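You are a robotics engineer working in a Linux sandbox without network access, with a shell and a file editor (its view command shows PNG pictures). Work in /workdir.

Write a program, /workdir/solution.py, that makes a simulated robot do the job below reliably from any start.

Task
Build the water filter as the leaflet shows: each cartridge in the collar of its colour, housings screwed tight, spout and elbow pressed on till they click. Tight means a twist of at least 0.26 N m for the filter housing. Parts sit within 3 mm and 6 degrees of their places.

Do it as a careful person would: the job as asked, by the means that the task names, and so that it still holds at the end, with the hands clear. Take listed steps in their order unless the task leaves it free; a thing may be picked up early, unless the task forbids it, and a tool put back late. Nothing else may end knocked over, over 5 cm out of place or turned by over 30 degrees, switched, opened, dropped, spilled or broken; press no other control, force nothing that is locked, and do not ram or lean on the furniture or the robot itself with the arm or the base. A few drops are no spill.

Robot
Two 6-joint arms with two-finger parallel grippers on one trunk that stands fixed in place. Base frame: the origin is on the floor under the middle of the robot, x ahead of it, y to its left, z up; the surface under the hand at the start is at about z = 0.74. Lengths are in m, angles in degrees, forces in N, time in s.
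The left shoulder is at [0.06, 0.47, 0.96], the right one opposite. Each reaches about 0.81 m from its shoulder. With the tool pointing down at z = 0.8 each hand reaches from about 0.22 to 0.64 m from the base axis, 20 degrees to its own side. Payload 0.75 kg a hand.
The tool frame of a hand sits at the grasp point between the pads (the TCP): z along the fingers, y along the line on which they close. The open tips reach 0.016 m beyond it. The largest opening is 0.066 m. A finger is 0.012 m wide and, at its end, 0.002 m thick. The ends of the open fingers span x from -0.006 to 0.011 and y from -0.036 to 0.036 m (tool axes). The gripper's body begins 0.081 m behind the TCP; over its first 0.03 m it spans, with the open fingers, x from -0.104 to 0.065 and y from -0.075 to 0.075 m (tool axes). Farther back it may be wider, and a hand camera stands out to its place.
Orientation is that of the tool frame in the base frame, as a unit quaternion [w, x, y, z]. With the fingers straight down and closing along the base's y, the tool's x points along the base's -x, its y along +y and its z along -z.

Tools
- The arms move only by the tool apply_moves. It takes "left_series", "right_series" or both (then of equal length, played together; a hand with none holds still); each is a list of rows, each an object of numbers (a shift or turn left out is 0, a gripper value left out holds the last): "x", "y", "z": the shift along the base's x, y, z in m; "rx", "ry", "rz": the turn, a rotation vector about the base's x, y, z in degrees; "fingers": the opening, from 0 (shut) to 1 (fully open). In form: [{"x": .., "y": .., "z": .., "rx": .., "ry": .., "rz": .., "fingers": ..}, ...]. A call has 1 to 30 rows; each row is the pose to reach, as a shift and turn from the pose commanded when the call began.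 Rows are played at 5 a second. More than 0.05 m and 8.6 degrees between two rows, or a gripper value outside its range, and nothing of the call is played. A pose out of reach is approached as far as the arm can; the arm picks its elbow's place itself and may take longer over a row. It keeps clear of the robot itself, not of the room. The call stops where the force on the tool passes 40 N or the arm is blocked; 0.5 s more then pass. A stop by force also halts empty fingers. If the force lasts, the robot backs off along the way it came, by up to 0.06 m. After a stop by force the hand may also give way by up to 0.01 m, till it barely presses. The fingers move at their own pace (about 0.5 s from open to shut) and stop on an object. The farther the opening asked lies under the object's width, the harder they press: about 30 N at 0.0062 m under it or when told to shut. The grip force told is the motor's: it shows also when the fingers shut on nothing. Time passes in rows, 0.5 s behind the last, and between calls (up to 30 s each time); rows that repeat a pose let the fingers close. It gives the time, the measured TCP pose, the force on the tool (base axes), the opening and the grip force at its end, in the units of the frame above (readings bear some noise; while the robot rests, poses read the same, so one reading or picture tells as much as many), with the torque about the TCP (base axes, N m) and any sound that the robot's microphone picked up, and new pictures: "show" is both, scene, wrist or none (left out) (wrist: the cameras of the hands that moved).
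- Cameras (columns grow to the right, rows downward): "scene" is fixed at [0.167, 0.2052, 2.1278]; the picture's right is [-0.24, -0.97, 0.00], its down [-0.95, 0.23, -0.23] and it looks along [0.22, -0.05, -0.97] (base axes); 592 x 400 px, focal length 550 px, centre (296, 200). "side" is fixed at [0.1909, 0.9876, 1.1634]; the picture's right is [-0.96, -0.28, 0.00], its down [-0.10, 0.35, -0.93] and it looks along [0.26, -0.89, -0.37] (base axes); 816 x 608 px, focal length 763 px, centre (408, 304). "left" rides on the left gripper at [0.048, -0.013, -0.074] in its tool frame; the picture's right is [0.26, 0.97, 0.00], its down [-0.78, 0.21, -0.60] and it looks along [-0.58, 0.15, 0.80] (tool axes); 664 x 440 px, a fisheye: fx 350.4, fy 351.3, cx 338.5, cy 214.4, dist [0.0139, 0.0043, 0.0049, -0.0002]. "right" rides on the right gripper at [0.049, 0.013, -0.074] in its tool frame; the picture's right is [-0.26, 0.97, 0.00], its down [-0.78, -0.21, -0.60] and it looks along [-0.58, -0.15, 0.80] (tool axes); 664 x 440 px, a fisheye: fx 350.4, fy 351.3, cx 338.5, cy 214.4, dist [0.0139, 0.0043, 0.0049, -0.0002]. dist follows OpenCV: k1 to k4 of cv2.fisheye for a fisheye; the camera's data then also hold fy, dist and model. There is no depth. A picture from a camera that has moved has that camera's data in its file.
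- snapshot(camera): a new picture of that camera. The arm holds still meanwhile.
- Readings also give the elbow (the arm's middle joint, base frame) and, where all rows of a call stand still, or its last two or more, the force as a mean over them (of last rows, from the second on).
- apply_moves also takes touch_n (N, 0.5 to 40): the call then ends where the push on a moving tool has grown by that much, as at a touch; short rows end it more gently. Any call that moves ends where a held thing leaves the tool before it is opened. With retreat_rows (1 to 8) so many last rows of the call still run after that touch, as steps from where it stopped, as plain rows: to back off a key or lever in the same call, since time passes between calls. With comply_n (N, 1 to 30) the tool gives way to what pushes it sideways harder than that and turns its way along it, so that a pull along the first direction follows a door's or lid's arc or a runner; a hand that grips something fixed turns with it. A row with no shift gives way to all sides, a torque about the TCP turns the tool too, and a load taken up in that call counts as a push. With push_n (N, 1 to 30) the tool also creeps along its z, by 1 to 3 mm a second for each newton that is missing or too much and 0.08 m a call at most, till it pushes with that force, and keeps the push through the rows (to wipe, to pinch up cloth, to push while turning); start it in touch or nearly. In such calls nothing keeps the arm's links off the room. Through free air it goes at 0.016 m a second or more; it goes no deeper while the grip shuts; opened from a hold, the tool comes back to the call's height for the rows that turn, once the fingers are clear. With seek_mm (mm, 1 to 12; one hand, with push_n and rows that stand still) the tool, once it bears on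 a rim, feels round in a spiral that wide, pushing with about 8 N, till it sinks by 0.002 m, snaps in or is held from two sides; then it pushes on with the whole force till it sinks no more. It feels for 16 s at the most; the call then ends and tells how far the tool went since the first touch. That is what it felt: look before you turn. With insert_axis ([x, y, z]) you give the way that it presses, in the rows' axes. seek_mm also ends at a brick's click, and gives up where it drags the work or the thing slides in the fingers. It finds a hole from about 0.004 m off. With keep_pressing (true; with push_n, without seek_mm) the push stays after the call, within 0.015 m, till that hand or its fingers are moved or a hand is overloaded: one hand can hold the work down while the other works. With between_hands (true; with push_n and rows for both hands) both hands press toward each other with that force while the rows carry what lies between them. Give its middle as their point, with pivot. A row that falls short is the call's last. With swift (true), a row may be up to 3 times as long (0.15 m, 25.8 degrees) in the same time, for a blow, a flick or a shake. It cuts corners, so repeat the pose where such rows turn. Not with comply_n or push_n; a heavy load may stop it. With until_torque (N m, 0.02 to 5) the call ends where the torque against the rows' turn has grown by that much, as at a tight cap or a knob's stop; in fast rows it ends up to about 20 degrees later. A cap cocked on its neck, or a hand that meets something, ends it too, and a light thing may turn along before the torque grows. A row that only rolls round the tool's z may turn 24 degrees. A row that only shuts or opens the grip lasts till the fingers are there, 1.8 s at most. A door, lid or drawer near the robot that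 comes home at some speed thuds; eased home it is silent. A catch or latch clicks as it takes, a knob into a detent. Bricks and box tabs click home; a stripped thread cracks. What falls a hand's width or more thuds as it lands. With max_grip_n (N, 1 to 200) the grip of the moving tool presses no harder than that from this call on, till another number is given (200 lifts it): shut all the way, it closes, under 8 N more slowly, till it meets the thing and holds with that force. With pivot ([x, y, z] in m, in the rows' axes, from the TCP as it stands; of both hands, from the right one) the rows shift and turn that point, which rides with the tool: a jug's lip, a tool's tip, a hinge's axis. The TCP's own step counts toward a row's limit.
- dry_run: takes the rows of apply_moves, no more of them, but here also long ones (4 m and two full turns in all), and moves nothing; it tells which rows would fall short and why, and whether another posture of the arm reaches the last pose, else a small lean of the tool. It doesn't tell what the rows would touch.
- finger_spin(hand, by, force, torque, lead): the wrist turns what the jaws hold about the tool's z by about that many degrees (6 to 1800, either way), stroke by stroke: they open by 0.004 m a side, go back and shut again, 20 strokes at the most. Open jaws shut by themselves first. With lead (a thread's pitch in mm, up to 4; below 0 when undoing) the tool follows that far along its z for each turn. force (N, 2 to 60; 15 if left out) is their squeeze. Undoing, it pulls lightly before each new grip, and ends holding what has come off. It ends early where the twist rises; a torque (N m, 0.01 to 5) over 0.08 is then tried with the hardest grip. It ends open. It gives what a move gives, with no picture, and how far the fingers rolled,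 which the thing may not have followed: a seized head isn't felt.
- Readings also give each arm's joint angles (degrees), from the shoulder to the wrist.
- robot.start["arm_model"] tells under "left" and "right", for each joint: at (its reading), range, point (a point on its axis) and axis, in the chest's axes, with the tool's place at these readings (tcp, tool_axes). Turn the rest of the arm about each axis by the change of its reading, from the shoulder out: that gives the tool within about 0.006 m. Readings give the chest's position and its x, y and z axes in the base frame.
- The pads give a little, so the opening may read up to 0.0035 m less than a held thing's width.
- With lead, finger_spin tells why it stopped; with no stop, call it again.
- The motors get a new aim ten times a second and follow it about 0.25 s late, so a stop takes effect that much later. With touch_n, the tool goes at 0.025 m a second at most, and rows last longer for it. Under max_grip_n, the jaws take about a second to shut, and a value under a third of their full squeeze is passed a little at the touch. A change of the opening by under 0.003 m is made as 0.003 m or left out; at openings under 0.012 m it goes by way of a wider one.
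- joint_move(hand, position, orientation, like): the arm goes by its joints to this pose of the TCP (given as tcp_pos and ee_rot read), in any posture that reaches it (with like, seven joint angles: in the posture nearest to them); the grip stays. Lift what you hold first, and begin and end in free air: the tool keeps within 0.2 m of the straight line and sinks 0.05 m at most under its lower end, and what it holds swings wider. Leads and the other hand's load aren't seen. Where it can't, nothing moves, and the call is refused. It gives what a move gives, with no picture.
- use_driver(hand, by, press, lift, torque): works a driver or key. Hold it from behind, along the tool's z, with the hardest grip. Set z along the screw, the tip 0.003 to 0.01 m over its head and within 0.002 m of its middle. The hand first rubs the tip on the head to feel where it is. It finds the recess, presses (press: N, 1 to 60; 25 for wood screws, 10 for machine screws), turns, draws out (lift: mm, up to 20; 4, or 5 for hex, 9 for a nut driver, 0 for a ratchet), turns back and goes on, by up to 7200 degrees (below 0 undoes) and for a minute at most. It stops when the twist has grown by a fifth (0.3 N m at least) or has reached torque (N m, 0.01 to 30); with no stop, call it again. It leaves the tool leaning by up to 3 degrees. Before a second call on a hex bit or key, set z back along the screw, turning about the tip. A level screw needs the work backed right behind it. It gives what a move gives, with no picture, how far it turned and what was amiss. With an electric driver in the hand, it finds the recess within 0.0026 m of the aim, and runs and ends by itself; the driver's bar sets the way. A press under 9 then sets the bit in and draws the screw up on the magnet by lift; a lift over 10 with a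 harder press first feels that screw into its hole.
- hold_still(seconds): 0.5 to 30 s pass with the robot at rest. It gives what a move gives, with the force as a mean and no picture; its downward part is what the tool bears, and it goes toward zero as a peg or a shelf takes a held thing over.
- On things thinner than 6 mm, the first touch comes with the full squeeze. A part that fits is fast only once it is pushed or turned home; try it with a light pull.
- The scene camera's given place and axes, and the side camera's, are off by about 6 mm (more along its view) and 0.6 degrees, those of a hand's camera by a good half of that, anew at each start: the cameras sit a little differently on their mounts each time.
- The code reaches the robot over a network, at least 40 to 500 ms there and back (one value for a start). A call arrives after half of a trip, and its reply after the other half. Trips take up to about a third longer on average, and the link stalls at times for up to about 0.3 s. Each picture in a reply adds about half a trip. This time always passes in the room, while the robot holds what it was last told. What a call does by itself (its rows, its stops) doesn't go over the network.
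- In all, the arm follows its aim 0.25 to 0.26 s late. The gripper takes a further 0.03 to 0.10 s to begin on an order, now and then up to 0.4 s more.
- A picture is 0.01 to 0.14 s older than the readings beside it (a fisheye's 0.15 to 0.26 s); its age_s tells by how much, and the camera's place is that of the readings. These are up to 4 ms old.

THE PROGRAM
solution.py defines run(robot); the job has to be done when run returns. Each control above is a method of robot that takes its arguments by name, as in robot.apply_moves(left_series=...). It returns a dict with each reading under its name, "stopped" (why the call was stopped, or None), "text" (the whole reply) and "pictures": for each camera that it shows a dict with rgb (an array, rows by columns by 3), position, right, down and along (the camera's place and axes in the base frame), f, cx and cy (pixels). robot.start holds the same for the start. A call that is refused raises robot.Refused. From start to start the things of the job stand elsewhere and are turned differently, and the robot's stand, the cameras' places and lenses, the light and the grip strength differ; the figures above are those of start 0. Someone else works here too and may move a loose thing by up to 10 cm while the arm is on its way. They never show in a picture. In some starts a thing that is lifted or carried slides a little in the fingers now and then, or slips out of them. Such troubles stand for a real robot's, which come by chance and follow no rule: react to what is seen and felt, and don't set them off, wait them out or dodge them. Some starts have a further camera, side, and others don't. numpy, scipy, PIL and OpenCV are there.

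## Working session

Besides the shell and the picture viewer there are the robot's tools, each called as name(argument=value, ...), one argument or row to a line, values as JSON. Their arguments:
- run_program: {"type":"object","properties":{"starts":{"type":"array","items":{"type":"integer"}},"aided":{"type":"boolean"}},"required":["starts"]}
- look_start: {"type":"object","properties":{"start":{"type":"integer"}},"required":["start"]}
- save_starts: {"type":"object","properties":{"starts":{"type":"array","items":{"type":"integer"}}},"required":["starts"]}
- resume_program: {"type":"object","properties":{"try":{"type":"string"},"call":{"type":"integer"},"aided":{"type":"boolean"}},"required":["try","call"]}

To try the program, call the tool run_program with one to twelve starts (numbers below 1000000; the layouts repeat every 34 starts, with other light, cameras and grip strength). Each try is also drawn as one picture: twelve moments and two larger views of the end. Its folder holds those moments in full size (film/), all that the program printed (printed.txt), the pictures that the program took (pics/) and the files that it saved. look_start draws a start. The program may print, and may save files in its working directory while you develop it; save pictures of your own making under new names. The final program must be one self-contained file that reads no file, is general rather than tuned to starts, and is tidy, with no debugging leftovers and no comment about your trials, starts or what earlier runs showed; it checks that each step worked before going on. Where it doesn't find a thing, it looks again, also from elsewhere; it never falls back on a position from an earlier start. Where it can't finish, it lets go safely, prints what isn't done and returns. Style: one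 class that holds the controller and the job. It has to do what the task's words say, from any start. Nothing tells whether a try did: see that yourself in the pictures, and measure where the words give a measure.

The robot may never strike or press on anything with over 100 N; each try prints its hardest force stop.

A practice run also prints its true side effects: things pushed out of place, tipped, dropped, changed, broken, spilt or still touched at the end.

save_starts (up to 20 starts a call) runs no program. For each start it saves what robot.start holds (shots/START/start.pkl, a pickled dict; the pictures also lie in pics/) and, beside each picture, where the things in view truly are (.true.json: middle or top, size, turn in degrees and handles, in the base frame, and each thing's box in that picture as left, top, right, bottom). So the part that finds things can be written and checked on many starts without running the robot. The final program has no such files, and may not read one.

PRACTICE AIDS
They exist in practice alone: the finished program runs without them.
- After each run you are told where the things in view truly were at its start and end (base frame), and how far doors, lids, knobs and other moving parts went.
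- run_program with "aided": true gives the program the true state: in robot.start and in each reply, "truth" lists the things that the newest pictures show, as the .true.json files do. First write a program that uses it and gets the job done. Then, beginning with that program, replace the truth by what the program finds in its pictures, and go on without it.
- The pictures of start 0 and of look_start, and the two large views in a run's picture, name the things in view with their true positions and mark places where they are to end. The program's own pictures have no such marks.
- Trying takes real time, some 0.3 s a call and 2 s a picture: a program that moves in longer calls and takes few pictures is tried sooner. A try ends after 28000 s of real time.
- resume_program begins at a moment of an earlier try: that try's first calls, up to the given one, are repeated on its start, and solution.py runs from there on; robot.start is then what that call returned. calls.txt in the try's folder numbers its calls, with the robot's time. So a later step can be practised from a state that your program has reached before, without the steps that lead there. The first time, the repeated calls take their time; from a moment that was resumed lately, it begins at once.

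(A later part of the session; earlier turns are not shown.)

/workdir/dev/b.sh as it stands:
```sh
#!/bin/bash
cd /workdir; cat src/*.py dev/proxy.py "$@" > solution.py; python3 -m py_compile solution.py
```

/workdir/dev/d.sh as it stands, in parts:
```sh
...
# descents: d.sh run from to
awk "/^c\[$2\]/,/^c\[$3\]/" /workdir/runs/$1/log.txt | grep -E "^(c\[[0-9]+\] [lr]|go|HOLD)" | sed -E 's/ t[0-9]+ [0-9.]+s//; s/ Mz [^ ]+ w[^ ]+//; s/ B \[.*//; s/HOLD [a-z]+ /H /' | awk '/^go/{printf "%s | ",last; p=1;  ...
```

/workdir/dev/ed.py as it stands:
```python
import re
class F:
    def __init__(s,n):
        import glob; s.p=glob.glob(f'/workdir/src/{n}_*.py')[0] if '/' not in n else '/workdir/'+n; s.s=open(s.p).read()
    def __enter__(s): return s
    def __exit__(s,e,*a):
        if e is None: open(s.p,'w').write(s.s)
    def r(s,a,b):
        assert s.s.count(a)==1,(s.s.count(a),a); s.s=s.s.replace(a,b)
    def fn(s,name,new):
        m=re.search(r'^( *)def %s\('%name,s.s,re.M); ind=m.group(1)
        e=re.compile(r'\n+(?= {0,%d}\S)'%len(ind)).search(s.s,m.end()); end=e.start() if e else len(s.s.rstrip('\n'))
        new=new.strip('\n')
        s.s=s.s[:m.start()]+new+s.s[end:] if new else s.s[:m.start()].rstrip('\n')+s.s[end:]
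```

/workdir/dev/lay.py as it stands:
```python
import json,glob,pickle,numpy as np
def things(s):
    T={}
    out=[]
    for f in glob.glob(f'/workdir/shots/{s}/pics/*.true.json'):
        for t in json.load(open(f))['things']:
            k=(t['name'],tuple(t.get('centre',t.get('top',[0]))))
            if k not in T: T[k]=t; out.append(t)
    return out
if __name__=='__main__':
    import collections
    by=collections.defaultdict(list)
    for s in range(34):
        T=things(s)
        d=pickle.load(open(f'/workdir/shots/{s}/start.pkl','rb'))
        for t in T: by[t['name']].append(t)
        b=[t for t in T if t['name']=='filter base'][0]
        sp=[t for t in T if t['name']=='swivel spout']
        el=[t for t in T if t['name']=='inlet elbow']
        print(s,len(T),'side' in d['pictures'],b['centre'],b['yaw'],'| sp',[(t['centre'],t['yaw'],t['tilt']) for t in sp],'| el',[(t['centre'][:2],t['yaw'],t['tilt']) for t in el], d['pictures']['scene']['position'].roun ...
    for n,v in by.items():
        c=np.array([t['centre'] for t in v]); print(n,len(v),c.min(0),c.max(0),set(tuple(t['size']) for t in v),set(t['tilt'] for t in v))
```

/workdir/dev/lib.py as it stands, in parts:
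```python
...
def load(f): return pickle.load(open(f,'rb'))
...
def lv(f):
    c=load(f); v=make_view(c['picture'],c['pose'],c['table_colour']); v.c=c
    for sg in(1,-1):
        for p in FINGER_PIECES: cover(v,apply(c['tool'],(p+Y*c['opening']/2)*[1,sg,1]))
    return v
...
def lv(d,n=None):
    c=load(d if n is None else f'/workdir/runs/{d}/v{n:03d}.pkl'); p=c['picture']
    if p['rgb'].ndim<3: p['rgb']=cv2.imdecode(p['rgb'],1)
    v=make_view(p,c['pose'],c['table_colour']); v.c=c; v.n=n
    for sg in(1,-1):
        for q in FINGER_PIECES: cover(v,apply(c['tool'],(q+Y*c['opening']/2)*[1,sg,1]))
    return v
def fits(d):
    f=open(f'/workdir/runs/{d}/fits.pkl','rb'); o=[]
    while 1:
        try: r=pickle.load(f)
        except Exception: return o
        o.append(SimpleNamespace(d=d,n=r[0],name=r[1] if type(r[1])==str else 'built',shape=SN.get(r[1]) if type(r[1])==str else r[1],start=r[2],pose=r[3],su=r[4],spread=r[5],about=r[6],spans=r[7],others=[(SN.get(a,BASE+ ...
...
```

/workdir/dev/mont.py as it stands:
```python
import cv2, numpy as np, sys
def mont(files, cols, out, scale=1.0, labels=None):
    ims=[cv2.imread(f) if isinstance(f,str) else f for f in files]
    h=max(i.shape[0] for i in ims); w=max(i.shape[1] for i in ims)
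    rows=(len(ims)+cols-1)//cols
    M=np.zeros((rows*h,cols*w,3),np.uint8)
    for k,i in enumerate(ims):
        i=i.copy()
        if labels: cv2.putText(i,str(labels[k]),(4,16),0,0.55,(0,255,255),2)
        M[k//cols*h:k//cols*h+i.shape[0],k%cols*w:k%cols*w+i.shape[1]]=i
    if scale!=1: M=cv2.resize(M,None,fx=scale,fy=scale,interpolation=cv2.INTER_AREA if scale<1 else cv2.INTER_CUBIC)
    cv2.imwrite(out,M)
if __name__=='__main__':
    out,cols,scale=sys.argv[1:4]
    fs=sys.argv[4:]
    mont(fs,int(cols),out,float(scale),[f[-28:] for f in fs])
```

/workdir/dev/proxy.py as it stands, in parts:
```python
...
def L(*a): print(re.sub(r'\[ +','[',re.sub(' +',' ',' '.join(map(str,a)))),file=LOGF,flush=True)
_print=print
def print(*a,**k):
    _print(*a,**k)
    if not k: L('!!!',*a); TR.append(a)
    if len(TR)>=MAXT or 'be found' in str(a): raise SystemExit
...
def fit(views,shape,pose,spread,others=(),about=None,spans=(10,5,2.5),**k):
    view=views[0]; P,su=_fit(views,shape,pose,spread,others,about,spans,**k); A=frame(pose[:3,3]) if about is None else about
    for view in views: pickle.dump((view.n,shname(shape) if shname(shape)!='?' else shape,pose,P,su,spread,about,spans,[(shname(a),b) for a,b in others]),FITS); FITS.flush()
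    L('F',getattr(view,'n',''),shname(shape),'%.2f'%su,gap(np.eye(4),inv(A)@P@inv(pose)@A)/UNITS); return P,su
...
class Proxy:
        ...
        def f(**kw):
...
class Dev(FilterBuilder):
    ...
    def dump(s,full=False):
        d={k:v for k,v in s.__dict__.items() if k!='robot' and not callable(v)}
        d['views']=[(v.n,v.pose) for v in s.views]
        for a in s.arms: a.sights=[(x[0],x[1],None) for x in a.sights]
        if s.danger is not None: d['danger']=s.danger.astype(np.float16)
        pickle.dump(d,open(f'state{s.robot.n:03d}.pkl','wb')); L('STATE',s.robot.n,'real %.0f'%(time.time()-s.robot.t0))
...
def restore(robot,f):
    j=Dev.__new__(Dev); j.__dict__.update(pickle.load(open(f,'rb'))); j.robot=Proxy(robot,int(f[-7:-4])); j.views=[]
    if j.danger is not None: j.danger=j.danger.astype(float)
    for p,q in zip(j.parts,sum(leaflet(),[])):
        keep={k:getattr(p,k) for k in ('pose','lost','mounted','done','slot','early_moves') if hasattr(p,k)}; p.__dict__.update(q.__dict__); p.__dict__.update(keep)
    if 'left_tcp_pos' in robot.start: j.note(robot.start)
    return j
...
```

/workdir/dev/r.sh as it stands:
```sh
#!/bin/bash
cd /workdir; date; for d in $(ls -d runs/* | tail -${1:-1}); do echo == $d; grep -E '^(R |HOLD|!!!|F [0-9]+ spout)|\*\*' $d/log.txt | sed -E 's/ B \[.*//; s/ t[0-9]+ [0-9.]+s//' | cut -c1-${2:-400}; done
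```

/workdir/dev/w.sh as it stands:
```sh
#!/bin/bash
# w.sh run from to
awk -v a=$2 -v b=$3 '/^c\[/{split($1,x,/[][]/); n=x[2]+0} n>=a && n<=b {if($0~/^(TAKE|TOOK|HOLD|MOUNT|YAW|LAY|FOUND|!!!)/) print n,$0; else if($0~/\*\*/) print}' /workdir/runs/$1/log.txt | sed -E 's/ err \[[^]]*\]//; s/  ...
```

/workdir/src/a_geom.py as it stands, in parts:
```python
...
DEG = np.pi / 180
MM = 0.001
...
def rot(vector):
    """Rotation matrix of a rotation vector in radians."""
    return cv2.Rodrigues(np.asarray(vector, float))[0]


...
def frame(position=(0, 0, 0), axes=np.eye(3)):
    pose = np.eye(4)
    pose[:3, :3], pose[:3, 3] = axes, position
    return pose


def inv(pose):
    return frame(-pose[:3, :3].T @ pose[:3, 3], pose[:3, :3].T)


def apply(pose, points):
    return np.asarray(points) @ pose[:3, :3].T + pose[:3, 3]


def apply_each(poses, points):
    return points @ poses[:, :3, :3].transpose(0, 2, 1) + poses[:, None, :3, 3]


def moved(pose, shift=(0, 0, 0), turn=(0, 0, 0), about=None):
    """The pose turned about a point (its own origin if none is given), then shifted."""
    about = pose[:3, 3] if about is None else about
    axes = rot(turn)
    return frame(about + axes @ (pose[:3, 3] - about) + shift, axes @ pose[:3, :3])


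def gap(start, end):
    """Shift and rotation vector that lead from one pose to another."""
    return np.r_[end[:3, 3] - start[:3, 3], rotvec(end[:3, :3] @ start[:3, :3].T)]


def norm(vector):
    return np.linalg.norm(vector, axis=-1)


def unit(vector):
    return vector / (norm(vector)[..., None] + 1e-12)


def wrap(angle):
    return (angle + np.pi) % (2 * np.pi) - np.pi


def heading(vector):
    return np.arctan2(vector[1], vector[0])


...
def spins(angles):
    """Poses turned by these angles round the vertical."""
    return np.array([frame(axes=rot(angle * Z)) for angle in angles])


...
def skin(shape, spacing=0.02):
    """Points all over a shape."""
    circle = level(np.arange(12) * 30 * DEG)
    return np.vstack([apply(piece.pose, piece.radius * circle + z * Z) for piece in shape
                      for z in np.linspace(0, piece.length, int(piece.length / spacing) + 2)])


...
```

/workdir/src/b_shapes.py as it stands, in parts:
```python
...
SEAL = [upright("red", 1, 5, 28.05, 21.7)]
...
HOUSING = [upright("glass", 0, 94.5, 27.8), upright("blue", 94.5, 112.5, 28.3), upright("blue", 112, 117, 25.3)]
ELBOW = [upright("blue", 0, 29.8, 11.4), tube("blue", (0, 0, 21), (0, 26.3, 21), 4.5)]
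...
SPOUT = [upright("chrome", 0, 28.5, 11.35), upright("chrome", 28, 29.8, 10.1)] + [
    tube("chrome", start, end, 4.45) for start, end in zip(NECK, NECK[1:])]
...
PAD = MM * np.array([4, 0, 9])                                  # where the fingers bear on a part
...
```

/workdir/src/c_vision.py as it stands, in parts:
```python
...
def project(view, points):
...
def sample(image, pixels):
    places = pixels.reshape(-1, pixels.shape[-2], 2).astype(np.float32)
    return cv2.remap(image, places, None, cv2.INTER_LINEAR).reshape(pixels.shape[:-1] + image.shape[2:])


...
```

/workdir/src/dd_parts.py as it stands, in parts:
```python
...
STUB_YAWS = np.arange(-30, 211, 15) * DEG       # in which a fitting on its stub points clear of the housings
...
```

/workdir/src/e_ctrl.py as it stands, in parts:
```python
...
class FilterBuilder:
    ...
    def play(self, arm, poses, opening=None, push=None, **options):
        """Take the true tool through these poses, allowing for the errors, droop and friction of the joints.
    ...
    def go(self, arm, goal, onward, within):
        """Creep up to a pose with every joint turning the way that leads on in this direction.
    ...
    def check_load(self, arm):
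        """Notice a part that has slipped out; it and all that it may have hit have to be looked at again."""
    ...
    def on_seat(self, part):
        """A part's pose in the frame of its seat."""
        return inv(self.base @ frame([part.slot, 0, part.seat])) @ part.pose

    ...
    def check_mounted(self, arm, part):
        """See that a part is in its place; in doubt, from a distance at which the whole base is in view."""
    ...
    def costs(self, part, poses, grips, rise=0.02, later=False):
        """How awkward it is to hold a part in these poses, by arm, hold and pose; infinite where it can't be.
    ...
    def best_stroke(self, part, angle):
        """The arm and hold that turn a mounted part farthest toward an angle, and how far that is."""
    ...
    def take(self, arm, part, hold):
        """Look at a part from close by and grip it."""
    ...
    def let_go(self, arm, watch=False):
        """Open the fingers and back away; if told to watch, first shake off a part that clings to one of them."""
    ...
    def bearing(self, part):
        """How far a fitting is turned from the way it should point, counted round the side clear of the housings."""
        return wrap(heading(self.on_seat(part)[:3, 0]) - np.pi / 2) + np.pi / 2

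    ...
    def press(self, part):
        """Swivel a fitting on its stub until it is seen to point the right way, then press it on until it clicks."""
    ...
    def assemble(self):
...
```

```bash
cd /workdir && cat runs/04[1-9]*/log.txt | grep "^MOUNT housing" | sed -E 's/^MOUNT housing (True|False) \[(\S+) (\S+) (\S+) .*foot (\S+) .*tilt (\S+) err.*/\5 \6 \4/' | sort | awk '{k=$1"/"$2; a[k]=a[k]" "$3} END{for(k in a) print k":"a[k]}'; dev/w.sh 049_start28 250 420 150 | grep -B8 -A8 "didn't go"; grep -h "^HOLD housing" runs/04[1-9]*/log.txt | sed -E 's/.*housing tilt (\S+) true (\[.*\]) foot (\S+) .*tilt (\S+) err.*/\3 \4/' | awk '$1>100{print $2}' | sort -n | uniq -c | tr '\n' ' '
```

```text
37/0: 4.6 4.7 4.9 4.9 4.9 5. 5. 5. 5. 5. 5.1 5.1 5.1 5.1 5.1 5.1 5.1 5.1 5.2 5.2 5.2 5.2 5.3 5.3 5.3 5.3 5.3 5.3 5.4 5.4 5.4 5.4 5.4 5.4 5.4 5.4 5.4 5.4 5.5 5.5 5.5 5.5 5.5 5.6 5.6 5.6 5.7 5.7 5.9 6. 6.1 6.2
32/0: -0.1 -0.1 -0.2 -0.3 -0.5 -0.6 0. 0.1 0.1 0.1 0.1 0.1 0.2 0.2 0.2 0.3 0.3 0.3 0.3 0.3 0.4 0.4 0.4 0.4 0.4 0.5 0.5 0.6 0.6 0.6 0.6 0.7 0.7 0.7 0.7 0.7 0.7 0.8 0.8 0.8 0.8 0.8 0.9 0.9 0.9 0.9 0.9 0.9 1. 1.1 1.1 1.2 1.2 1.2 1.3 1.5
34/5: 4.8
31/7: 3.2 3.7 3.8 4.5
32/5: 3.8 3.9
0/0: -10.5
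36/2: 6.1
30/7: 2.9 4.
     23 0      28 1       6 2       2 3       2 4 
```

```bash
cd /workdir/dev && cat x8.py; cat > e4.py <<'EOF'
from ed import *
with F('e') as f:
    f.r('''        """Play some rows; tells whether all were played."""''','''        """Play some rows; tells whether the last of them is what the arm now aims at."""''')
    f.r('''if reply["stopped"] or "out of reach"''','''if reply["stopped"] or "push_n" in options or "out of reach"''')
    f.r('''        if part.shape is SPOUT:
            sag = frame(axes=rot((0 if self.clicked else 3.3) * DEG * X))     # while loose, it leans to its outlet
''','''        sag = frame(axes=rot(SPOUT_SAG * (part.shape is SPOUT and not self.clicked) * X))
        if part.shape is SPOUT:
''')
    f.r('''        part.mounted = not part.lost and norm(aside) < play and up < play
''','''        part.mounted = not part.lost and norm(aside) < play and up < play
        if part.mounted and part.fitting:       # the way it points is told best with all else held fast
            start = seat @ spins([self.bearing(part)])[0] @ sag
            pose, _ = fit([view], part.shape, start, [0.3, 0.3, 0.3, 0.12, 0.12, 5], screens, about)
            part.pose = moved(part.pose, turn=gap(start, pose)[5].clip(-4 * DEG, 4 * DEG) * Z)
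''')
    f.r('''            costs += 0.5 * abs(STUB_YAWS) + (STUB_YAWS != 0) + 400 * (apply_each(grips, PAD[None])[..., 2] - 0.02)
''','''            costs += 400 * (apply_each(grips, PAD[None])[..., 2] - 0.02)
            costs += 0.5 * abs(STUB_YAWS) + (STUB_YAWS != 0) * (1 if part.shape is SPOUT else 4)
''')
    f.r('''int(abs(angle) / (15 * DEG)) + 2)
        poses, grips''','''int(abs(angle) / ((6 if part.shape is ELBOW else 15) * DEG)) + 2)
        poses, grips''')
    f.r('''        if part.fitting and self.clicked:   # once home it swivels stiffly, and a thin riser would slip
            costs += 30 * (pads[..., 1] < 0.02) * (pads[..., 2] > 0.03)
''','''        if part.fitting and self.clicked:   # once home it has to be pulled loose by its socket; a thin tube would slip
            costs += np.where(pads[..., 1] < 0.02, 30, 5) * (pads[..., 2] > 0.03)
''')
    f.r('''        if costs.min() == np.inf:
            raise RuntimeError(f"no hand can turn''','''        if costs.min() == np.inf:
            part.mounted = False
            raise RuntimeError(f"no hand can turn''')
    f.r('''        if part.shape is HOUSING and norm(self.on_seat(part)[:3, 3]) < 0.02:    # it stands cocked in its collar
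            goal = frame([part.slot, 0, part.release], rot(self.bearing(part) * Z))
            self.go(arm, tool(part.release + 0.002), -Z, 1)
            return self.let_go(arm)
''','''        if part.shape is HOUSING and norm(self.on_seat(part)[:3, 3]) < 0.02:
            return self.recentre(arm)
''')
    f.r('''    def settle_hold(self, arm):''','''    def recentre(self, arm):
        """Lift a housing whose thread hasn't caught, sway it till its cartridge has set it upright, and let it down."""
        part = arm.load
        tool = self.base @ frame([part.slot, 0, part.release + 0.002], rot(self.bearing(part) * Z)) @ arm.hold
        way = unit(np.cross(tool[:3, 1], Z))
        self.go(arm, moved(tool, 0.002 * Z), -Z, 1.5)
        self.play(arm, [moved(tool, 0.002 * Z + side * 0.005 * way) for side in (1, 1, 1, 0, -1, -1, -1, 0)], push=0)
        self.go(arm, tool, -Z, 1)
        self.let_go(arm)

    def settle_hold(self, arm):''')
    f.r('''                self.let_go(arm)
                raise RuntimeError("the housing doesn't get tight")''','''                self.let_go(arm)
                part.mounted = False
                raise RuntimeError("the housing doesn't get tight")''')
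    f.r('''                self.check_mounted(arm, part)
        if part.shape is SEAL:''','''                self.check_mounted(arm, part)
            if part.shape is HOUSING and self.on_seat(part)[2, 3] < 0.003:
                part.mounted = False
                raise RuntimeError("the housing has sunk past its thread")
        if part.shape is SEAL:''')
    f.fn('swivel','''
    def swivel(self, arm, start, end):
        """Turn the held fitting on its stub, pulling it loose if it is home; gives the tool's pose for pressing it on."""
        angles = np.linspace(start, end, int(abs(end - start) / (7 * DEG)) + 2)
        poses = self.base @ frame([arm.load.slot, 0, arm.load.release]) @ spins(angles) @ arm.hold
        for lift in (0.003, 0.006, 0.009, 0.012):
            if self.clicked:
                self.play(arm, [moved(poses[0], lift * Z)] * 2, push=0)
        self.play(arm, list(frame(0.002 * Z) @ poses), push=0)
        self.check_load(arm)
        return poses[-1]
''')
    f.r('''            yaw, share = self.bearing(part), 0
            if self.clicked and abs(yaw) < (3.5 + 0.25 * count) * DEG:
                return
            if not arm.load:
''','''            yaw = self.bearing(part)
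            if arm.load:
                share = int(abs(yaw) < LAST_SWIVEL)
            elif self.clicked and abs(yaw) < (2.8 + 0.25 * count) * DEG:
                return
            else:
''')
    f.r('''if norm(apply(hold, PAD)[:2]) < MM else ():''','''if norm(apply(arm.hold, PAD)[:2]) < 0.01 else ():''')
with F('src/dd_parts.py') as f:
    f.r('''LAST_SWIVEL = 15 * DEG                      # a fitting''','''SPOUT_SAG = 3.3 * DEG                           # how far the spout leans toward its outlet until it is pressed home
LAST_SWIVEL = 15 * DEG                          # a fitting''')
EOF
python3 e4.py; ls ../runs/049_start26/state5*
```

```text
def run(robot):
    j=restore(robot,'/workdir/runs/042_start13/state551.pkl'); j.clicked=False
    global MAXN; MAXN=800
    sp,el=j.steps[-1]
    try:
        j.press(sp); sp.done=True; j.assemble()
    except SystemExit: pass
    except Exception:
        import traceback; L('!!! CRASH',traceback.format_exc()[-900:])
    j.dump()
../runs/049_start26/state533.pkl
../runs/049_start26/state550.pkl
../runs/049_start26/state580.pkl
```

```bash
cd /workdir/dev && cat > e5.py <<'EOF'
from ed import *
with F('e') as f:
    f.r('''        pads = abs(apply_each(grips, PAD[None]))
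        if part.fitting and self.clicked:   # once home it has to be pulled loose by its socket; a thin tube would slip
            costs += np.where(pads[..., 1] < 0.02, 30, 5) * (pads[..., 2] > 0.03)
        elif abs(angle) < LAST_SWIVEL:      # it is pressed on by a hold on its axis, the lower the better
            costs += pads @ [1000, 1000, 25]
''','''        if abs(angle) < LAST_SWIVEL or part.fitting and self.clicked:   # pressed on or pulled loose along its axis
            costs += abs(apply_each(grips, PAD[None])) @ [1000, 1000, 25]
''')
EOF
python3 e5.py; cat > x9.py <<'EOF'
def run(robot):
    j=restore(robot,'/workdir/runs/049_start26/state580.pkl')
    sp,el=j.steps[-1]
    try:
        j.press(sp); sp.done=True; j.assemble()
        L('TEST offset')
        for grips in ('top',):
            global turning_holds
            old=turning_holds
            turning_holds=lambda p: old(p)[apply_each(old(p),PAD[None])[:,0,2]>0.1]
            arm,hold,share=j.best_stroke(sp,10*DEG); j.take(arm,sp,hold); j.swivel(arm,j.bearing(sp),10*DEG); j.let_go(arm); j.check_mounted(arm,sp)
            j.press(sp)
    except SystemExit: pass
    except Exception:
        import traceback; L('!!! CRASH',traceback.format_exc()[-900:])
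    j.dump()
EOF
./b.sh dev/x9.py
```

```text
(no output)
```

resume_program(
  try="049_start26",
  call=580,
  aided=true,
)

```text
start 26: the program ran to its end; ended at 1399 s after 144 calls; force stops 0; side effects: none; picture: runs/050_start26/film.png
truly, at the start (base frame, m): filter base middle [0.503, 0.172, 0.763], turned -87.0 degrees; housing seal middle [0.471, 0.391, 0.743], turned 78.0 degrees; sediment cartridge middle [0.594, 0.401, 0.795], turned 50.0 degrees; centring ring middle [0.342, 0.095, 0.746], turned -155.0 degrees; housing seal middle [0.55, 0.476, 0.743], turned 83.0 degrees; carbon cartridge middle [0.396, 0.297, 0.795], turned -98.0 degrees; centring ring middle [0.346, 0.02, 0.746], turned -105.0 degrees; housing seal middle [0.375, 0.204, 0.743], turned -47.0 degrees; resin cartridge middle [0.602, 0.319, 0.795], turned 76.0 degrees; centring ring middle [0.403, -0.059, 0.746], turned -46.0 degrees; filter housing middle [0.63, 0.161, 0.798], turned 49.0 degrees; filter housing middle [0.641, 0.012, 0.798], turned 121.0 degrees; filter housing middle [0.629, -0.157, 0.798], turned -40.0 degrees; inlet elbow middle [0.347, 0.399, 0.755], turned -76.0 degrees; swivel spout middle [0.469, -0.177, 0.749], turned -48.0 degrees; knurled clamp nut middle [0.443, -0.235, 0.753], turned -90.0 degrees
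truly, at the end (base frame, m): filter base middle [0.5, 0.17, 0.763], turned -88.0 degrees; housing seal middle [0.5, 0.17, 0.769], turned 60.0 degrees; sediment cartridge middle [0.497, 0.251, 0.821], turned 22.0 degrees; centring ring middle [0.5, 0.169, 0.872], turned -122.0 degrees; housing seal middle [0.502, 0.088, 0.769], turned 174.0 degrees; carbon cartridge middle [0.5, 0.169, 0.821], turned -21.0 degrees; centring ring middle [0.497, 0.251, 0.872], turned -73.0 degrees; housing seal middle [0.498, 0.251, 0.769], turned -28.0 degrees; resin cartridge middle [0.503, 0.088, 0.821], turned 141.0 degrees; centring ring middle [0.503, 0.087, 0.872], turned -150.0 degrees; filter housing middle [0.503, 0.088, 0.83], turned 28.0 degrees; filter housing middle [0.498, 0.252, 0.83], turned 24.0 degrees; filter housing middle [0.5, 0.17, 0.83], turned -65.0 degrees; inlet elbow middle [0.504, 0.313, 0.785], turned -86.0 degrees; swivel spout middle [0.479, 0.025, 0.848], turned -87.0 degrees; spout holder middle [0.498, -0.068, 0.751], turned -90.0 degrees
```

```bash
cd /workdir; awk '/^TOOK/{on=1} NR==1{on=1} /^LETGO/{on=0} on||/^(TAKE|MOUNT|!!!|TEST)/' runs/050_start26/log.txt | grep -v "snap \|^F \|^STATE\|^c\[[0-9]*\] . 1 t" | sed -E 's/ t[0-9]+ [0-9.]+s//; s/ err.*//; s/ Mz [^ ]+ w[^ ]+//; s/ slot [-0-9.]+//' | cut -c1-120
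```

```text
YAW spout 103.4 True 
c[581] r 3 [505.9 17.8 793.8] F [12. 16. -11.]
c[582] r 3 [505.5 17.5 802. ] F [6. 9. -7.] ** heard: pop
c[583] r 3 [505.4 17.4 798.1] F [-6. -10. 4.]
c[584] r 1 200 [506.1 18.4 799.5] F [-7. -11. 4.]
c[585] r 5 [472.6 7.6 838.4] F [7. 12. -5.]
MOUNT spout True [-0.5 -1.7 1. 1.9 5.3 107.8] true [27.5 11.1] foot 28 yaw 108 tilt 4
TAKE spout left tilt 31 z122 [-49. 57. -46. 18. 53. -31.]
TOOK w8.7 true [25.7 16.1] foot 28 yaw 117 tilt 4
c[597] l 17 [505.7 28.4 897.5] F [-13. 10. 1.]
c[598] l 1 200 [506.3 28.1 897.7] F [5. -4. 2.]
c[599] l 5 [498.9 57.3 939.3] F [13. -10. -1.]
MOUNT spout True [0. -0.3 1.4 3.5 1.5 63.5] true [25.7 -11.9] foot 28 yaw 65 tilt 3
TAKE spout right tilt 30 z153 [40. 58. -54. 22. 66. -30.]
TOOK w8.4 true [25.7 -12.9] foot 28 yaw 64 tilt 3
c[611] r 13 [479.2 16.7 935.1] F [-12. -17. -4.]
c[612] r 1 200 [479.2 16.7 935.1] F [2. 1. 1.]
c[613] r 5 [461.1 5. 980.3] F [13. 17. 3.]
MOUNT spout True [0.6 -0.2 0.3 2.8 -1.1 0.6] true [0.1 -28. ] foot 28 yaw 1 tilt 3
TAKE spout right tilt -47 z46 [37. 69. -47. 51. 49. 94.]
TOOK w8.4 true [0.1 -27. ] foot 29 yaw 2 tilt 2
c[622] r 3 [511.5 13.9 823.8] F [11. 6. -4.]
YAW spout -2.2 False true [0.3 -23. ] foot 34 yaw 1 tilt 0
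YAW spout -2.2 False true [0.3 -23. ] foot 34 yaw 1 tilt 0
c[624] r 3 [511.5 13.4 823.1] F [-14. -10. 3.]
YAW spout 0.2 False true [2.2 -24.1] foot 33 yaw 4 tilt 0
c[626] r 2 [512. 13.9 821.2] F [-9. -6. 6.]
c[627] r 2 [511.4 13.2 821. ] F [14. 10. 2.]
c[628] r 2 [512.4 13.7 820.8] F [-4. -4. 14.]
c[629] r 2 [512.2 13.7 820.9] F [10. 9. 10.]
c[630] r 2 [511.4 13.6 821.1] F [3. 3. 14.]
c[631] r 2 [512.1 13.8 819.7] F [-13. -11. 27.] ** heard: snap
c[632] r 2 [512.3 13.9 819.6] F [-16. -13. 12.]
c[633] r 1 200 [512.3 13.9 819.4] F [10. 7. -1.]
c[634] r 5 [515. -22.6 853.6] F [16. 10. -4.]
MOUNT spout True [-0.5 0.3 1. -1.4 0.1 2.5] true [1.2 -24. ] foot 30 yaw 4 tilt 0
TAKE elbow left tilt 0 z20 [-15. 29. 31. 0. 30. -5.]
TOOK w22.0 true [-90.3 -146.9] foot 0 yaw 12 tilt 0
LAY [370. 140. 740.]
c[643] l 30 [367.5 147.3 787. ] F [2. -2. 3.]
HOLD elbow tilt 2.9 true [160.2 -137.7] foot 20 yaw 88 tilt 0
c[645] l 3 [366.9 147.4 772.8] F [2. -2. 3.]
c[646] l 4 [366.6 147.6 766.1] F [2. -3. 7.]
c[647] l 1 200 [367. 147.2 766.1] F [2. -3. -1.]
c[648] l 5 [369.1 148.5 816.9] F [-2. 1. -5.]
TAKE elbow left tilt 43 z20 [-63. 61. -21. 39. 76. -135.]
TOOK w21.7 true [160.2 -138.7] foot 0 yaw 88 tilt 0
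c[654] l 30 [491.1 312.6 979.4] F [8. -3. 0.]
c[655] l 12 [493.6 307.6 831.1] F [1. -0. 3.]
HOLD elbow tilt 1.5 true [-0.8 9. ] foot 62 yaw 2 tilt 1
c[657] l 4 [491.4 305.9 822.2] F [2. -1. 2.]
c[661] l 3 [489.5 305.6 820.2] F [-2. -2. 1.]
go 5 [-0.9 0. 0. 0.1 0. -0. ]
HOLD elbow tilt 6.5 true [0.1 6. ] foot 30 yaw 2 tilt 0
YAW elbow -1.0 True true [0.1 6. ] foot 30 yaw 2 tilt 0
c[664] l 4 [491.4 305.9 799.8] F [2. 1. -12.]
c[665] l 3 [492.4 306. 803.8] F [-2. 1. -10.] ** heard: pop
c[666] l 3 [492.7 306. 804.6] F [2. 1. -6.]
YAW elbow 0.9 False true [0.2 7. ] foot 35 yaw 3 tilt 0
c[668] l 2 [493.2 305.7 801.1] F [-11. 4. 8.]
c[669] l 2 [493.2 305.8 801. ] F [-0. -1. 9.]
c[670] l 2 [493.2 306. 800.8] F [-0. 1. 14.]
c[671] l 2 [492.7 306.1 800.1] F [3. -2. 15.] ** heard: snap
c[672] l 2 [492.9 306. 800. ] F [2. 1. 7.]
c[673] l 1 200 [492.9 305.9 799.9] F [1. 0. 0.]
c[674] l 5 [466.6 324. 839.8] F [6. -2. -5.]
MOUNT elbow True [-0.1 -0.2 -0.2 0.4 -0.4 0.9] true [0.1 6. ] foot 30 yaw 3 tilt 0
TEST offset
TAKE spout right tilt 42 z105 [55. 62. -50. -34. 48. 57.]
TOOK w8.4 true [3.2 -25.1] foot 30 yaw 7 tilt 0
YAW spout 2.5 False true [3.2 -25.1] foot 30 yaw 7 tilt 0
c[687] r 4 [508.4 17.8 883.7] F [4. 5. -4.]
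c[688] r 1 200 [508.1 16.5 883.6] F [2. 2. -3.] ** heard: snap
c[689] r 5 [478.4 2.6 919.2] F [9. 13. -2.]
MOUNT spout True [-0.1 -0.7 -0.6 0.4 0.2 14.2] true [6.2 -24.2] foot 30 yaw 14 tilt 0
TAKE spout left tilt -35 z122 [-55. 69. -66. 34. 78. 104.]
TOOK w8.4 true [6.3 -23.2] foot 30 yaw 14 tilt 0
c[707] l 3 [498.7 24. 900. ] F [-11. 19. -4.]
c[708] l 3 [498.5 24.1 899.9] F [8. -10. -7.]
c[709] l 3 [495.2 24. 900.6] F [-1. 3. -10.]
c[710] l 3 [495. 24.4 901.6] F [-10. 16. -13.]
c[711] l 5 [497.2 25.4 900.4] F [6. -9. -5.] ** heard: pop
YAW spout 3.8 False true [3.2 -24.1] foot 31 yaw 5 tilt 1
YAW spout 3.8 False true [3.2 -24.1] foot 31 yaw 5 tilt 1
c[713] l 3 [497.1 25.3 900.4] F [10. -15. -2.]
YAW spout 1.4 False true [2.2 -24.1] foot 32 yaw 1 tilt 2
c[715] l 2 [496.9 25.9 899.5] F [6. -10. 0.]
c[716] l 2 [498.1 25.9 899.3] F [-8. 10. 9.]
c[717] l 2 [499.5 25.4 899. ] F [-4. 7. 13.]
c[718] l 2 [499.8 26. 899. ] F [4. -5. 12.]
c[719] l 2 [496.2 27.6 896.7] F [3. -5. 16.] ** heard: snap
c[720] l 2 [496.1 27.4 896.7] F [-8. 12. 6.]
c[721] l 1 200 [496.6 27.2 897.2] F [4. -6. 1.]
c[722] l 5 [468.2 27.1 939.3] F [8. -12. -1.]
MOUNT spout True [0.1 -0.2 2.2 0. -0.3 1.7] true [1.2 -26. ] foot 30 yaw 1 tilt 0
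```

```bash
cd /workdir/dev && cat > t57.py <<'EOF'
from lib import *
for run in sorted(glob.glob('/workdir/runs/04[5-9]_*')+glob.glob('/workdir/runs/05*')):
    run=run.split('/')[-1]
    for f in fits(run):
        if list(f.spread)==[1,1,1,1,1,6]:
            v=lv(run,f.n); T={t['name'].split()[-1]:t for t in v.c['truth']}
            if f.name not in T or 'base' not in T: continue
            ty=T[f.name]['yaw']-T['base']['yaw']; rel=lambda P: wrap(heading((inv(v.c['base'])@P)[:3,0])-ty*DEG)/DEG
            P=skin(f.shape[-1:] if f.name=='elbow' else f.shape[5:],.005); P=P[abs(P[:,1])>.014]
            print(f.name[0],'z%.0f'%(apply(v.c['hold'],PAD)[2]/MM),'%.2f'%sample(v.open,project(v,apply(f.start,P))).mean(),'%.2f %.1f>%.1f'%(f.su,rel(f.start),rel(f.pose)))
EOF
python3 t57.py | sort | paste - - - -
```

```text
e z19 0.58 0.73 -11.0>-0.7	e z19 0.60 0.58 -9.1>-0.6	e z19 0.63 0.64 -4.3>-0.5	e z19 0.64 0.63 0.1>0.2
e z19 0.67 0.56 -1.2>3.6	e z19 0.69 0.68 -1.9>-1.4	e z19 0.70 0.64 4.0>5.2	e z20 0.47 0.69 -3.1>-2.1
e z20 0.62 0.74 -10.0>-1.4	e z20 0.64 0.75 -4.3>-0.1	e z20 0.65 0.61 -8.3>-0.1	e z20 0.67 0.75 -1.1>-0.5
e z20 0.69 0.65 -5.1>-0.7	e z20 0.69 0.68 -8.1>-1.3	e z20 0.69 0.71 -1.0>-1.5	e z20 0.69 0.73 -0.2>0.0
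e z20 0.69 0.73 -8.4>-0.6	e z20 0.71 0.65 -0.7>-0.6	e z20 0.72 0.62 -0.2>0.4	e z20 0.72 0.70 -1.0>-0.1
e z20 0.72 0.73 -1.1>-0.4	e z20 0.77 0.93 -2.4>1.2	e z20 0.89 0.93 1.7>1.4	e z20 1.00 0.75 -0.0>-1.0
e z20 1.00 0.83 -0.1>-1.6	e z21 0.47 0.69 -3.0>-3.0	s z120 0.56 0.82 -0.1>-1.0	s z120 0.64 0.82 5.1>0.9
s z121 0.63 0.73 1.0>-0.3	s z121 0.72 0.80 5.2>1.0	s z122 0.74 0.75 1.2>2.2	s z123 0.42 0.75 0.1>-1.4
s z124 0.46 0.85 -5.1>-1.2	s z124 0.71 1.01 -1.2>0.4	s z20 0.00 0.77 -0.1>-0.4	s z21 0.00 0.98 1.2>2.9
s z21 0.00 0.99 -1.2>-1.8	s z22 0.00 0.91 3.6>4.8	s z22 0.00 0.99 -0.7>-1.3	s z45 0.00 0.74 -1.1>-0.1
s z45 0.00 0.92 -0.2>1.9	s z45 0.00 1.05 1.3>0.4	s z45 0.02 1.07 0.0>-1.1	s z46 0.00 0.80 -1.1>-3.2
s z46 0.00 0.84 -4.0>-3.8	s z46 0.00 0.95 0.5>-0.8	s z46 0.00 1.01 4.9>1.1	s z46 0.00 1.05 1.0>1.9
s z74 0.27 1.09 0.1>-0.4			
```

```bash
cd /workdir/dev && cat > e6.py <<'EOF'
from ed import *
with F('e') as f:
    f.r('''            if support < 0.45:
                break
            part.pose = held''','''            outlet = np.array([point for point in skin(part.shape, 0.005) if abs(point[1]) > 0.014])
            if support < 0.45 or sample(view.open, project(view, apply(held, outlet))).mean() < 0.25:
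                break
            part.pose = held''')
    f.r('''            if self.clicked:
                self.play(arm, [moved(poses[0]''','''            if self.clicked and abs(start) > 2 * DEG:
                self.play(arm, [moved(poses[0]''')
EOF
python3 e6.py; ./b.sh; cp -r ../src ../old/src_0200
```

```text
(no output)
```

run_program(
  starts=[29,30,31,32],
  aided=true,
)

```text
start 29: the program ran to its end; ended at 1884 s after 791 calls; force stops 0; side effects: none; picture: runs/051_start29/film.png
truly, at the start (base frame, m): filter base middle [0.438, 0.142, 0.763], turned -87.0 degrees; housing seal middle [0.314, 0.338, 0.743], turned 137.0 degrees; sediment cartridge middle [0.424, 0.389, 0.795], turned -167.0 degrees; centring ring middle [0.3, 0.02, 0.746], turned 166.0 degrees; housing seal middle [0.302, 0.245, 0.743], turned 164.0 degrees; carbon cartridge middle [0.543, 0.185, 0.795], turned -67.0 degrees; centring ring middle [0.34, -0.078, 0.746], turned -88.0 degrees; housing seal middle [0.312, 0.118, 0.743], turned -170.0 degrees; resin cartridge middle [0.712, 0.352, 0.795], turned -85.0 degrees; centring ring middle [0.312, -0.17, 0.746], turned -47.0 degrees; filter housing middle [0.567, 0.108, 0.798], turned -109.0 degrees; filter housing middle [0.588, -0.015, 0.798], turned 171.0 degrees; filter housing middle [0.567, -0.216, 0.798], turned 172.0 degrees; inlet elbow middle [0.579, 0.309, 0.755], turned -49.0 degrees; swivel spout middle [0.402, -0.173, 0.749], turned -46.0 degrees; spout holder middle [0.448, -0.168, 0.751], turned -90.0 degrees
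truly, at the end (base frame, m): filter base middle [0.437, 0.142, 0.763], turned -87.0 degrees; housing seal middle [0.436, 0.142, 0.769], turned 122.0 degrees; sediment cartridge middle [0.432, 0.223, 0.821], turned 105.0 degrees; centring ring middle [0.437, 0.142, 0.872], turned -102.0 degrees; housing seal middle [0.432, 0.223, 0.769], turned 174.0 degrees; carbon cartridge middle [0.437, 0.142, 0.821], turned -34.0 degrees; centring ring middle [0.432, 0.223, 0.872], turned -118.0 degrees; housing seal middle [0.441, 0.06, 0.769], turned 169.0 degrees; resin cartridge middle [0.44, 0.06, 0.821], turned -98.0 degrees; centring ring middle [0.44, 0.06, 0.872], turned -77.0 degrees; filter housing middle [0.437, 0.142, 0.83], turned -101.0 degrees; filter housing middle [0.441, 0.06, 0.83], turned 180.0 degrees; filter housing middle [0.433, 0.224, 0.83], turned -120.0 degrees; inlet elbow middle [0.437, 0.285, 0.785], turned -88.0 degrees; swivel spout middle [0.418, -0.002, 0.848], turned -87.0 degrees; swivel lug middle [0.323, 0.651, 0.746], turned -90.0 degrees
Trying again: the spout didn't go in.
Trying again: the spout didn't go in.
Trying again: the spout didn't go in.
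Trying again: the spout didn't go in.
Trying again: the spout didn't go in.
Trying again: the spout didn't go in.
The water filter is built.

start 30: the program ran to its end; ended at 1245 s after 648 calls; force stops 0; side effects: none; picture: runs/051_start30/film.png
truly, at the start (base frame, m): filter base middle [0.445, 0.074, 0.763], turned -94.0 degrees; housing seal middle [0.568, 0.368, 0.743], turned 159.0 degrees; sediment cartridge middle [0.297, 0.325, 0.795], turned 48.0 degrees; centring ring middle [0.271, -0.065, 0.746], turned -87.0 degrees; housing seal middle [0.453, 0.304, 0.743], turned -167.0 degrees; carbon cartridge middle [0.555, 0.136, 0.795], turned -78.0 degrees; centring ring middle [0.315, 0.018, 0.746], turned -67.0 degrees; housing seal middle [0.295, 0.1, 0.743], turned -92.0 degrees; resin cartridge middle [0.585, 0.287, 0.795], turned -36.0 degrees; centring ring middle [0.332, -0.134, 0.746], turned -5.0 degrees; filter housing middle [0.615, 0.04, 0.798], turned 114.0 degrees; filter housing middle [0.593, -0.055, 0.798], turned -114.0 degrees; filter housing middle [0.37, -0.248, 0.798], turned -46.0 degrees; inlet elbow middle [0.69, 0.346, 0.755], turned 39.0 degrees; swivel spout middle [0.594, -0.223, 0.749], turned -91.0 degrees; grinder motor middle [0.507, 0.7, 0.814], turned -90.0 degrees
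truly, at the end (base frame, m): filter base middle [0.445, 0.074, 0.763], turned -94.0 degrees; housing seal middle [0.451, 0.157, 0.769], turned 140.0 degrees; sediment cartridge middle [0.451, 0.156, 0.821], turned 71.0 degrees; centring ring middle [0.451, 0.156, 0.872], turned -167.0 degrees; housing seal middle [0.44, -0.007, 0.769], turned -122.0 degrees; carbon cartridge middle [0.445, 0.074, 0.821], turned 106.0 degrees; centring ring middle [0.446, 0.074, 0.872], turned -19.0 degrees; housing seal middle [0.445, 0.075, 0.769], turned -87.0 degrees; resin cartridge middle [0.44, -0.008, 0.821], turned -106.0 degrees; centring ring middle [0.44, -0.007, 0.872], turned 5.0 degrees; filter housing middle [0.451, 0.156, 0.83], turned 99.0 degrees; filter housing middle [0.445, 0.074, 0.83], turned -83.0 degrees; filter housing middle [0.439, -0.007, 0.83], turned 40.0 degrees; inlet elbow middle [0.463, 0.216, 0.785], turned -94.0 degrees; swivel spout middle [0.409, -0.067, 0.848], turned -93.0 degrees; swivel lug middle [0.323, 0.652, 0.746], turned -90.0 degrees
Trying again: the spout didn't go in.
Trying again: the spout didn't go in.
The water filter is built.

start 31: the program ran to its end; ended at 1198 s after 614 calls; force stops 0; side effects: none; picture: runs/051_start31/film.png
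truly, at the start (base frame, m): filter base middle [0.453, 0.16, 0.763], turned -90.0 degrees; housing seal middle [0.358, 0.364, 0.743], turned 97.0 degrees; sediment cartridge middle [0.437, 0.472, 0.795], turned 147.0 degrees; centring ring middle [0.352, -0.034, 0.746], turned -135.0 degrees; housing seal middle [0.308, 0.259, 0.743], turned -93.0 degrees; carbon cartridge middle [0.56, 0.321, 0.795], turned -42.0 degrees; centring ring middle [0.341, 0.06, 0.746], turned 40.0 degrees; housing seal middle [0.345, 0.449, 0.743], turned -54.0 degrees; resin cartridge middle [0.57, 0.405, 0.795], turned -143.0 degrees; centring ring middle [0.312, 0.141, 0.746], turned 137.0 degrees; filter housing middle [0.555, 0.121, 0.798], turned -88.0 degrees; filter housing middle [0.578, 0.038, 0.798], turned 108.0 degrees; filter housing middle [0.527, -0.158, 0.798], turned 86.0 degrees; inlet elbow middle [0.289, 0.38, 0.755], turned 91.0 degrees; swivel spout middle [0.524, -0.056, 0.753], turned -172.0 degrees; spout holder middle [0.448, -0.068, 0.751], turned -90.0 degrees
truly, at the end (base frame, m): filter base middle [0.453, 0.16, 0.763], turned -90.0 degrees; housing seal middle [0.453, 0.159, 0.769], turned -12.0 degrees; sediment cartridge middle [0.454, 0.242, 0.821], turned 28.0 degrees; centring ring middle [0.454, 0.241, 0.872], turned 31.0 degrees; housing seal middle [0.453, 0.078, 0.769], turned -65.0 degrees; carbon cartridge middle [0.453, 0.16, 0.821], turned -87.0 degrees; centring ring middle [0.454, 0.16, 0.872], turned -64.0 degrees; housing seal middle [0.454, 0.241, 0.769], turned -71.0 degrees; resin cartridge middle [0.453, 0.078, 0.821], turned -143.0 degrees; centring ring middle [0.453, 0.078, 0.872], turned -74.0 degrees; filter housing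 middle [0.453, 0.078, 0.83], turned 143.0 degrees; filter housing middle [0.453, 0.16, 0.83], turned 115.0 degrees; filter housing middle [0.453, 0.242, 0.83], turned -90.0 degrees; inlet elbow middle [0.46, 0.303, 0.785], turned -91.0 degrees; swivel spout middle [0.428, 0.016, 0.848], turned -89.0 degrees; tall thumb nut middle [0.328, 0.617, 0.775], turned -90.0 degrees
The water filter is built.

start 32: the program ran to its end; ended at 1304 s after 569 calls; force stops 0; side effects: none; picture: runs/051_start32/film.png
truly, at the start (base frame, m): filter base middle [0.418, 0.161, 0.763], turned -89.0 degrees; housing seal middle [0.236, 0.4, 0.743], turned 109.0 degrees; sediment cartridge middle [0.431, 0.479, 0.795], turned 68.0 degrees; centring ring middle [0.289, 0.045, 0.746], turned -136.0 degrees; housing seal middle [0.551, 0.302, 0.743], turned 163.0 degrees; carbon cartridge middle [0.522, 0.16, 0.795], turned -67.0 degrees; centring ring middle [0.267, 0.244, 0.746], turned 99.0 degrees; housing seal middle [0.274, 0.13, 0.743], turned 103.0 degrees; resin cartridge middle [0.309, 0.37, 0.795], turned 172.0 degrees; centring ring middle [0.478, -0.156, 0.746], turned -127.0 degrees; filter housing middle [0.457, 0.394, 0.798], turned -97.0 degrees; filter housing middle [0.565, -0.128, 0.798], turned 46.0 degrees; filter housing middle [0.292, -0.096, 0.798], turned -14.0 degrees; inlet elbow middle [0.547, 0.442, 0.755], turned 32.0 degrees; swivel spout middle [0.357, -0.099, 0.752], turned -1.0 degrees; spout holder middle [0.398, -0.068, 0.751], turned -90.0 degrees
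truly, at the end (base frame, m): filter base middle [0.417, 0.158, 0.763], turned -90.0 degrees; housing seal middle [0.417, 0.075, 0.769], turned -57.0 degrees; sediment cartridge middle [0.417, 0.24, 0.821], turned -22.0 degrees; centring ring middle [0.417, 0.24, 0.872], turned -150.0 degrees; housing seal middle [0.417, 0.158, 0.769], turned 133.0 degrees; carbon cartridge middle [0.417, 0.158, 0.821], turned 69.0 degrees; centring ring middle [0.417, 0.157, 0.872], turned 10.0 degrees; housing seal middle [0.416, 0.239, 0.769], turned 72.0 degrees; resin cartridge middle [0.418, 0.076, 0.821], turned -142.0 degrees; centring ring middle [0.418, 0.075, 0.872], turned -34.0 degrees; filter housing middle [0.416, 0.24, 0.83], turned -59.0 degrees; filter housing middle [0.417, 0.076, 0.83], turned 113.0 degrees; filter housing middle [0.417, 0.158, 0.83], turned 7.0 degrees; inlet elbow middle [0.423, 0.301, 0.785], turned -90.0 degrees; swivel spout middle [0.392, 0.014, 0.848], turned -88.0 degrees; tall thumb nut middle [0.278, 0.617, 0.775], turned -90.0 degrees
Trying again: the elbow isn't where it was.
The water filter is built.
```

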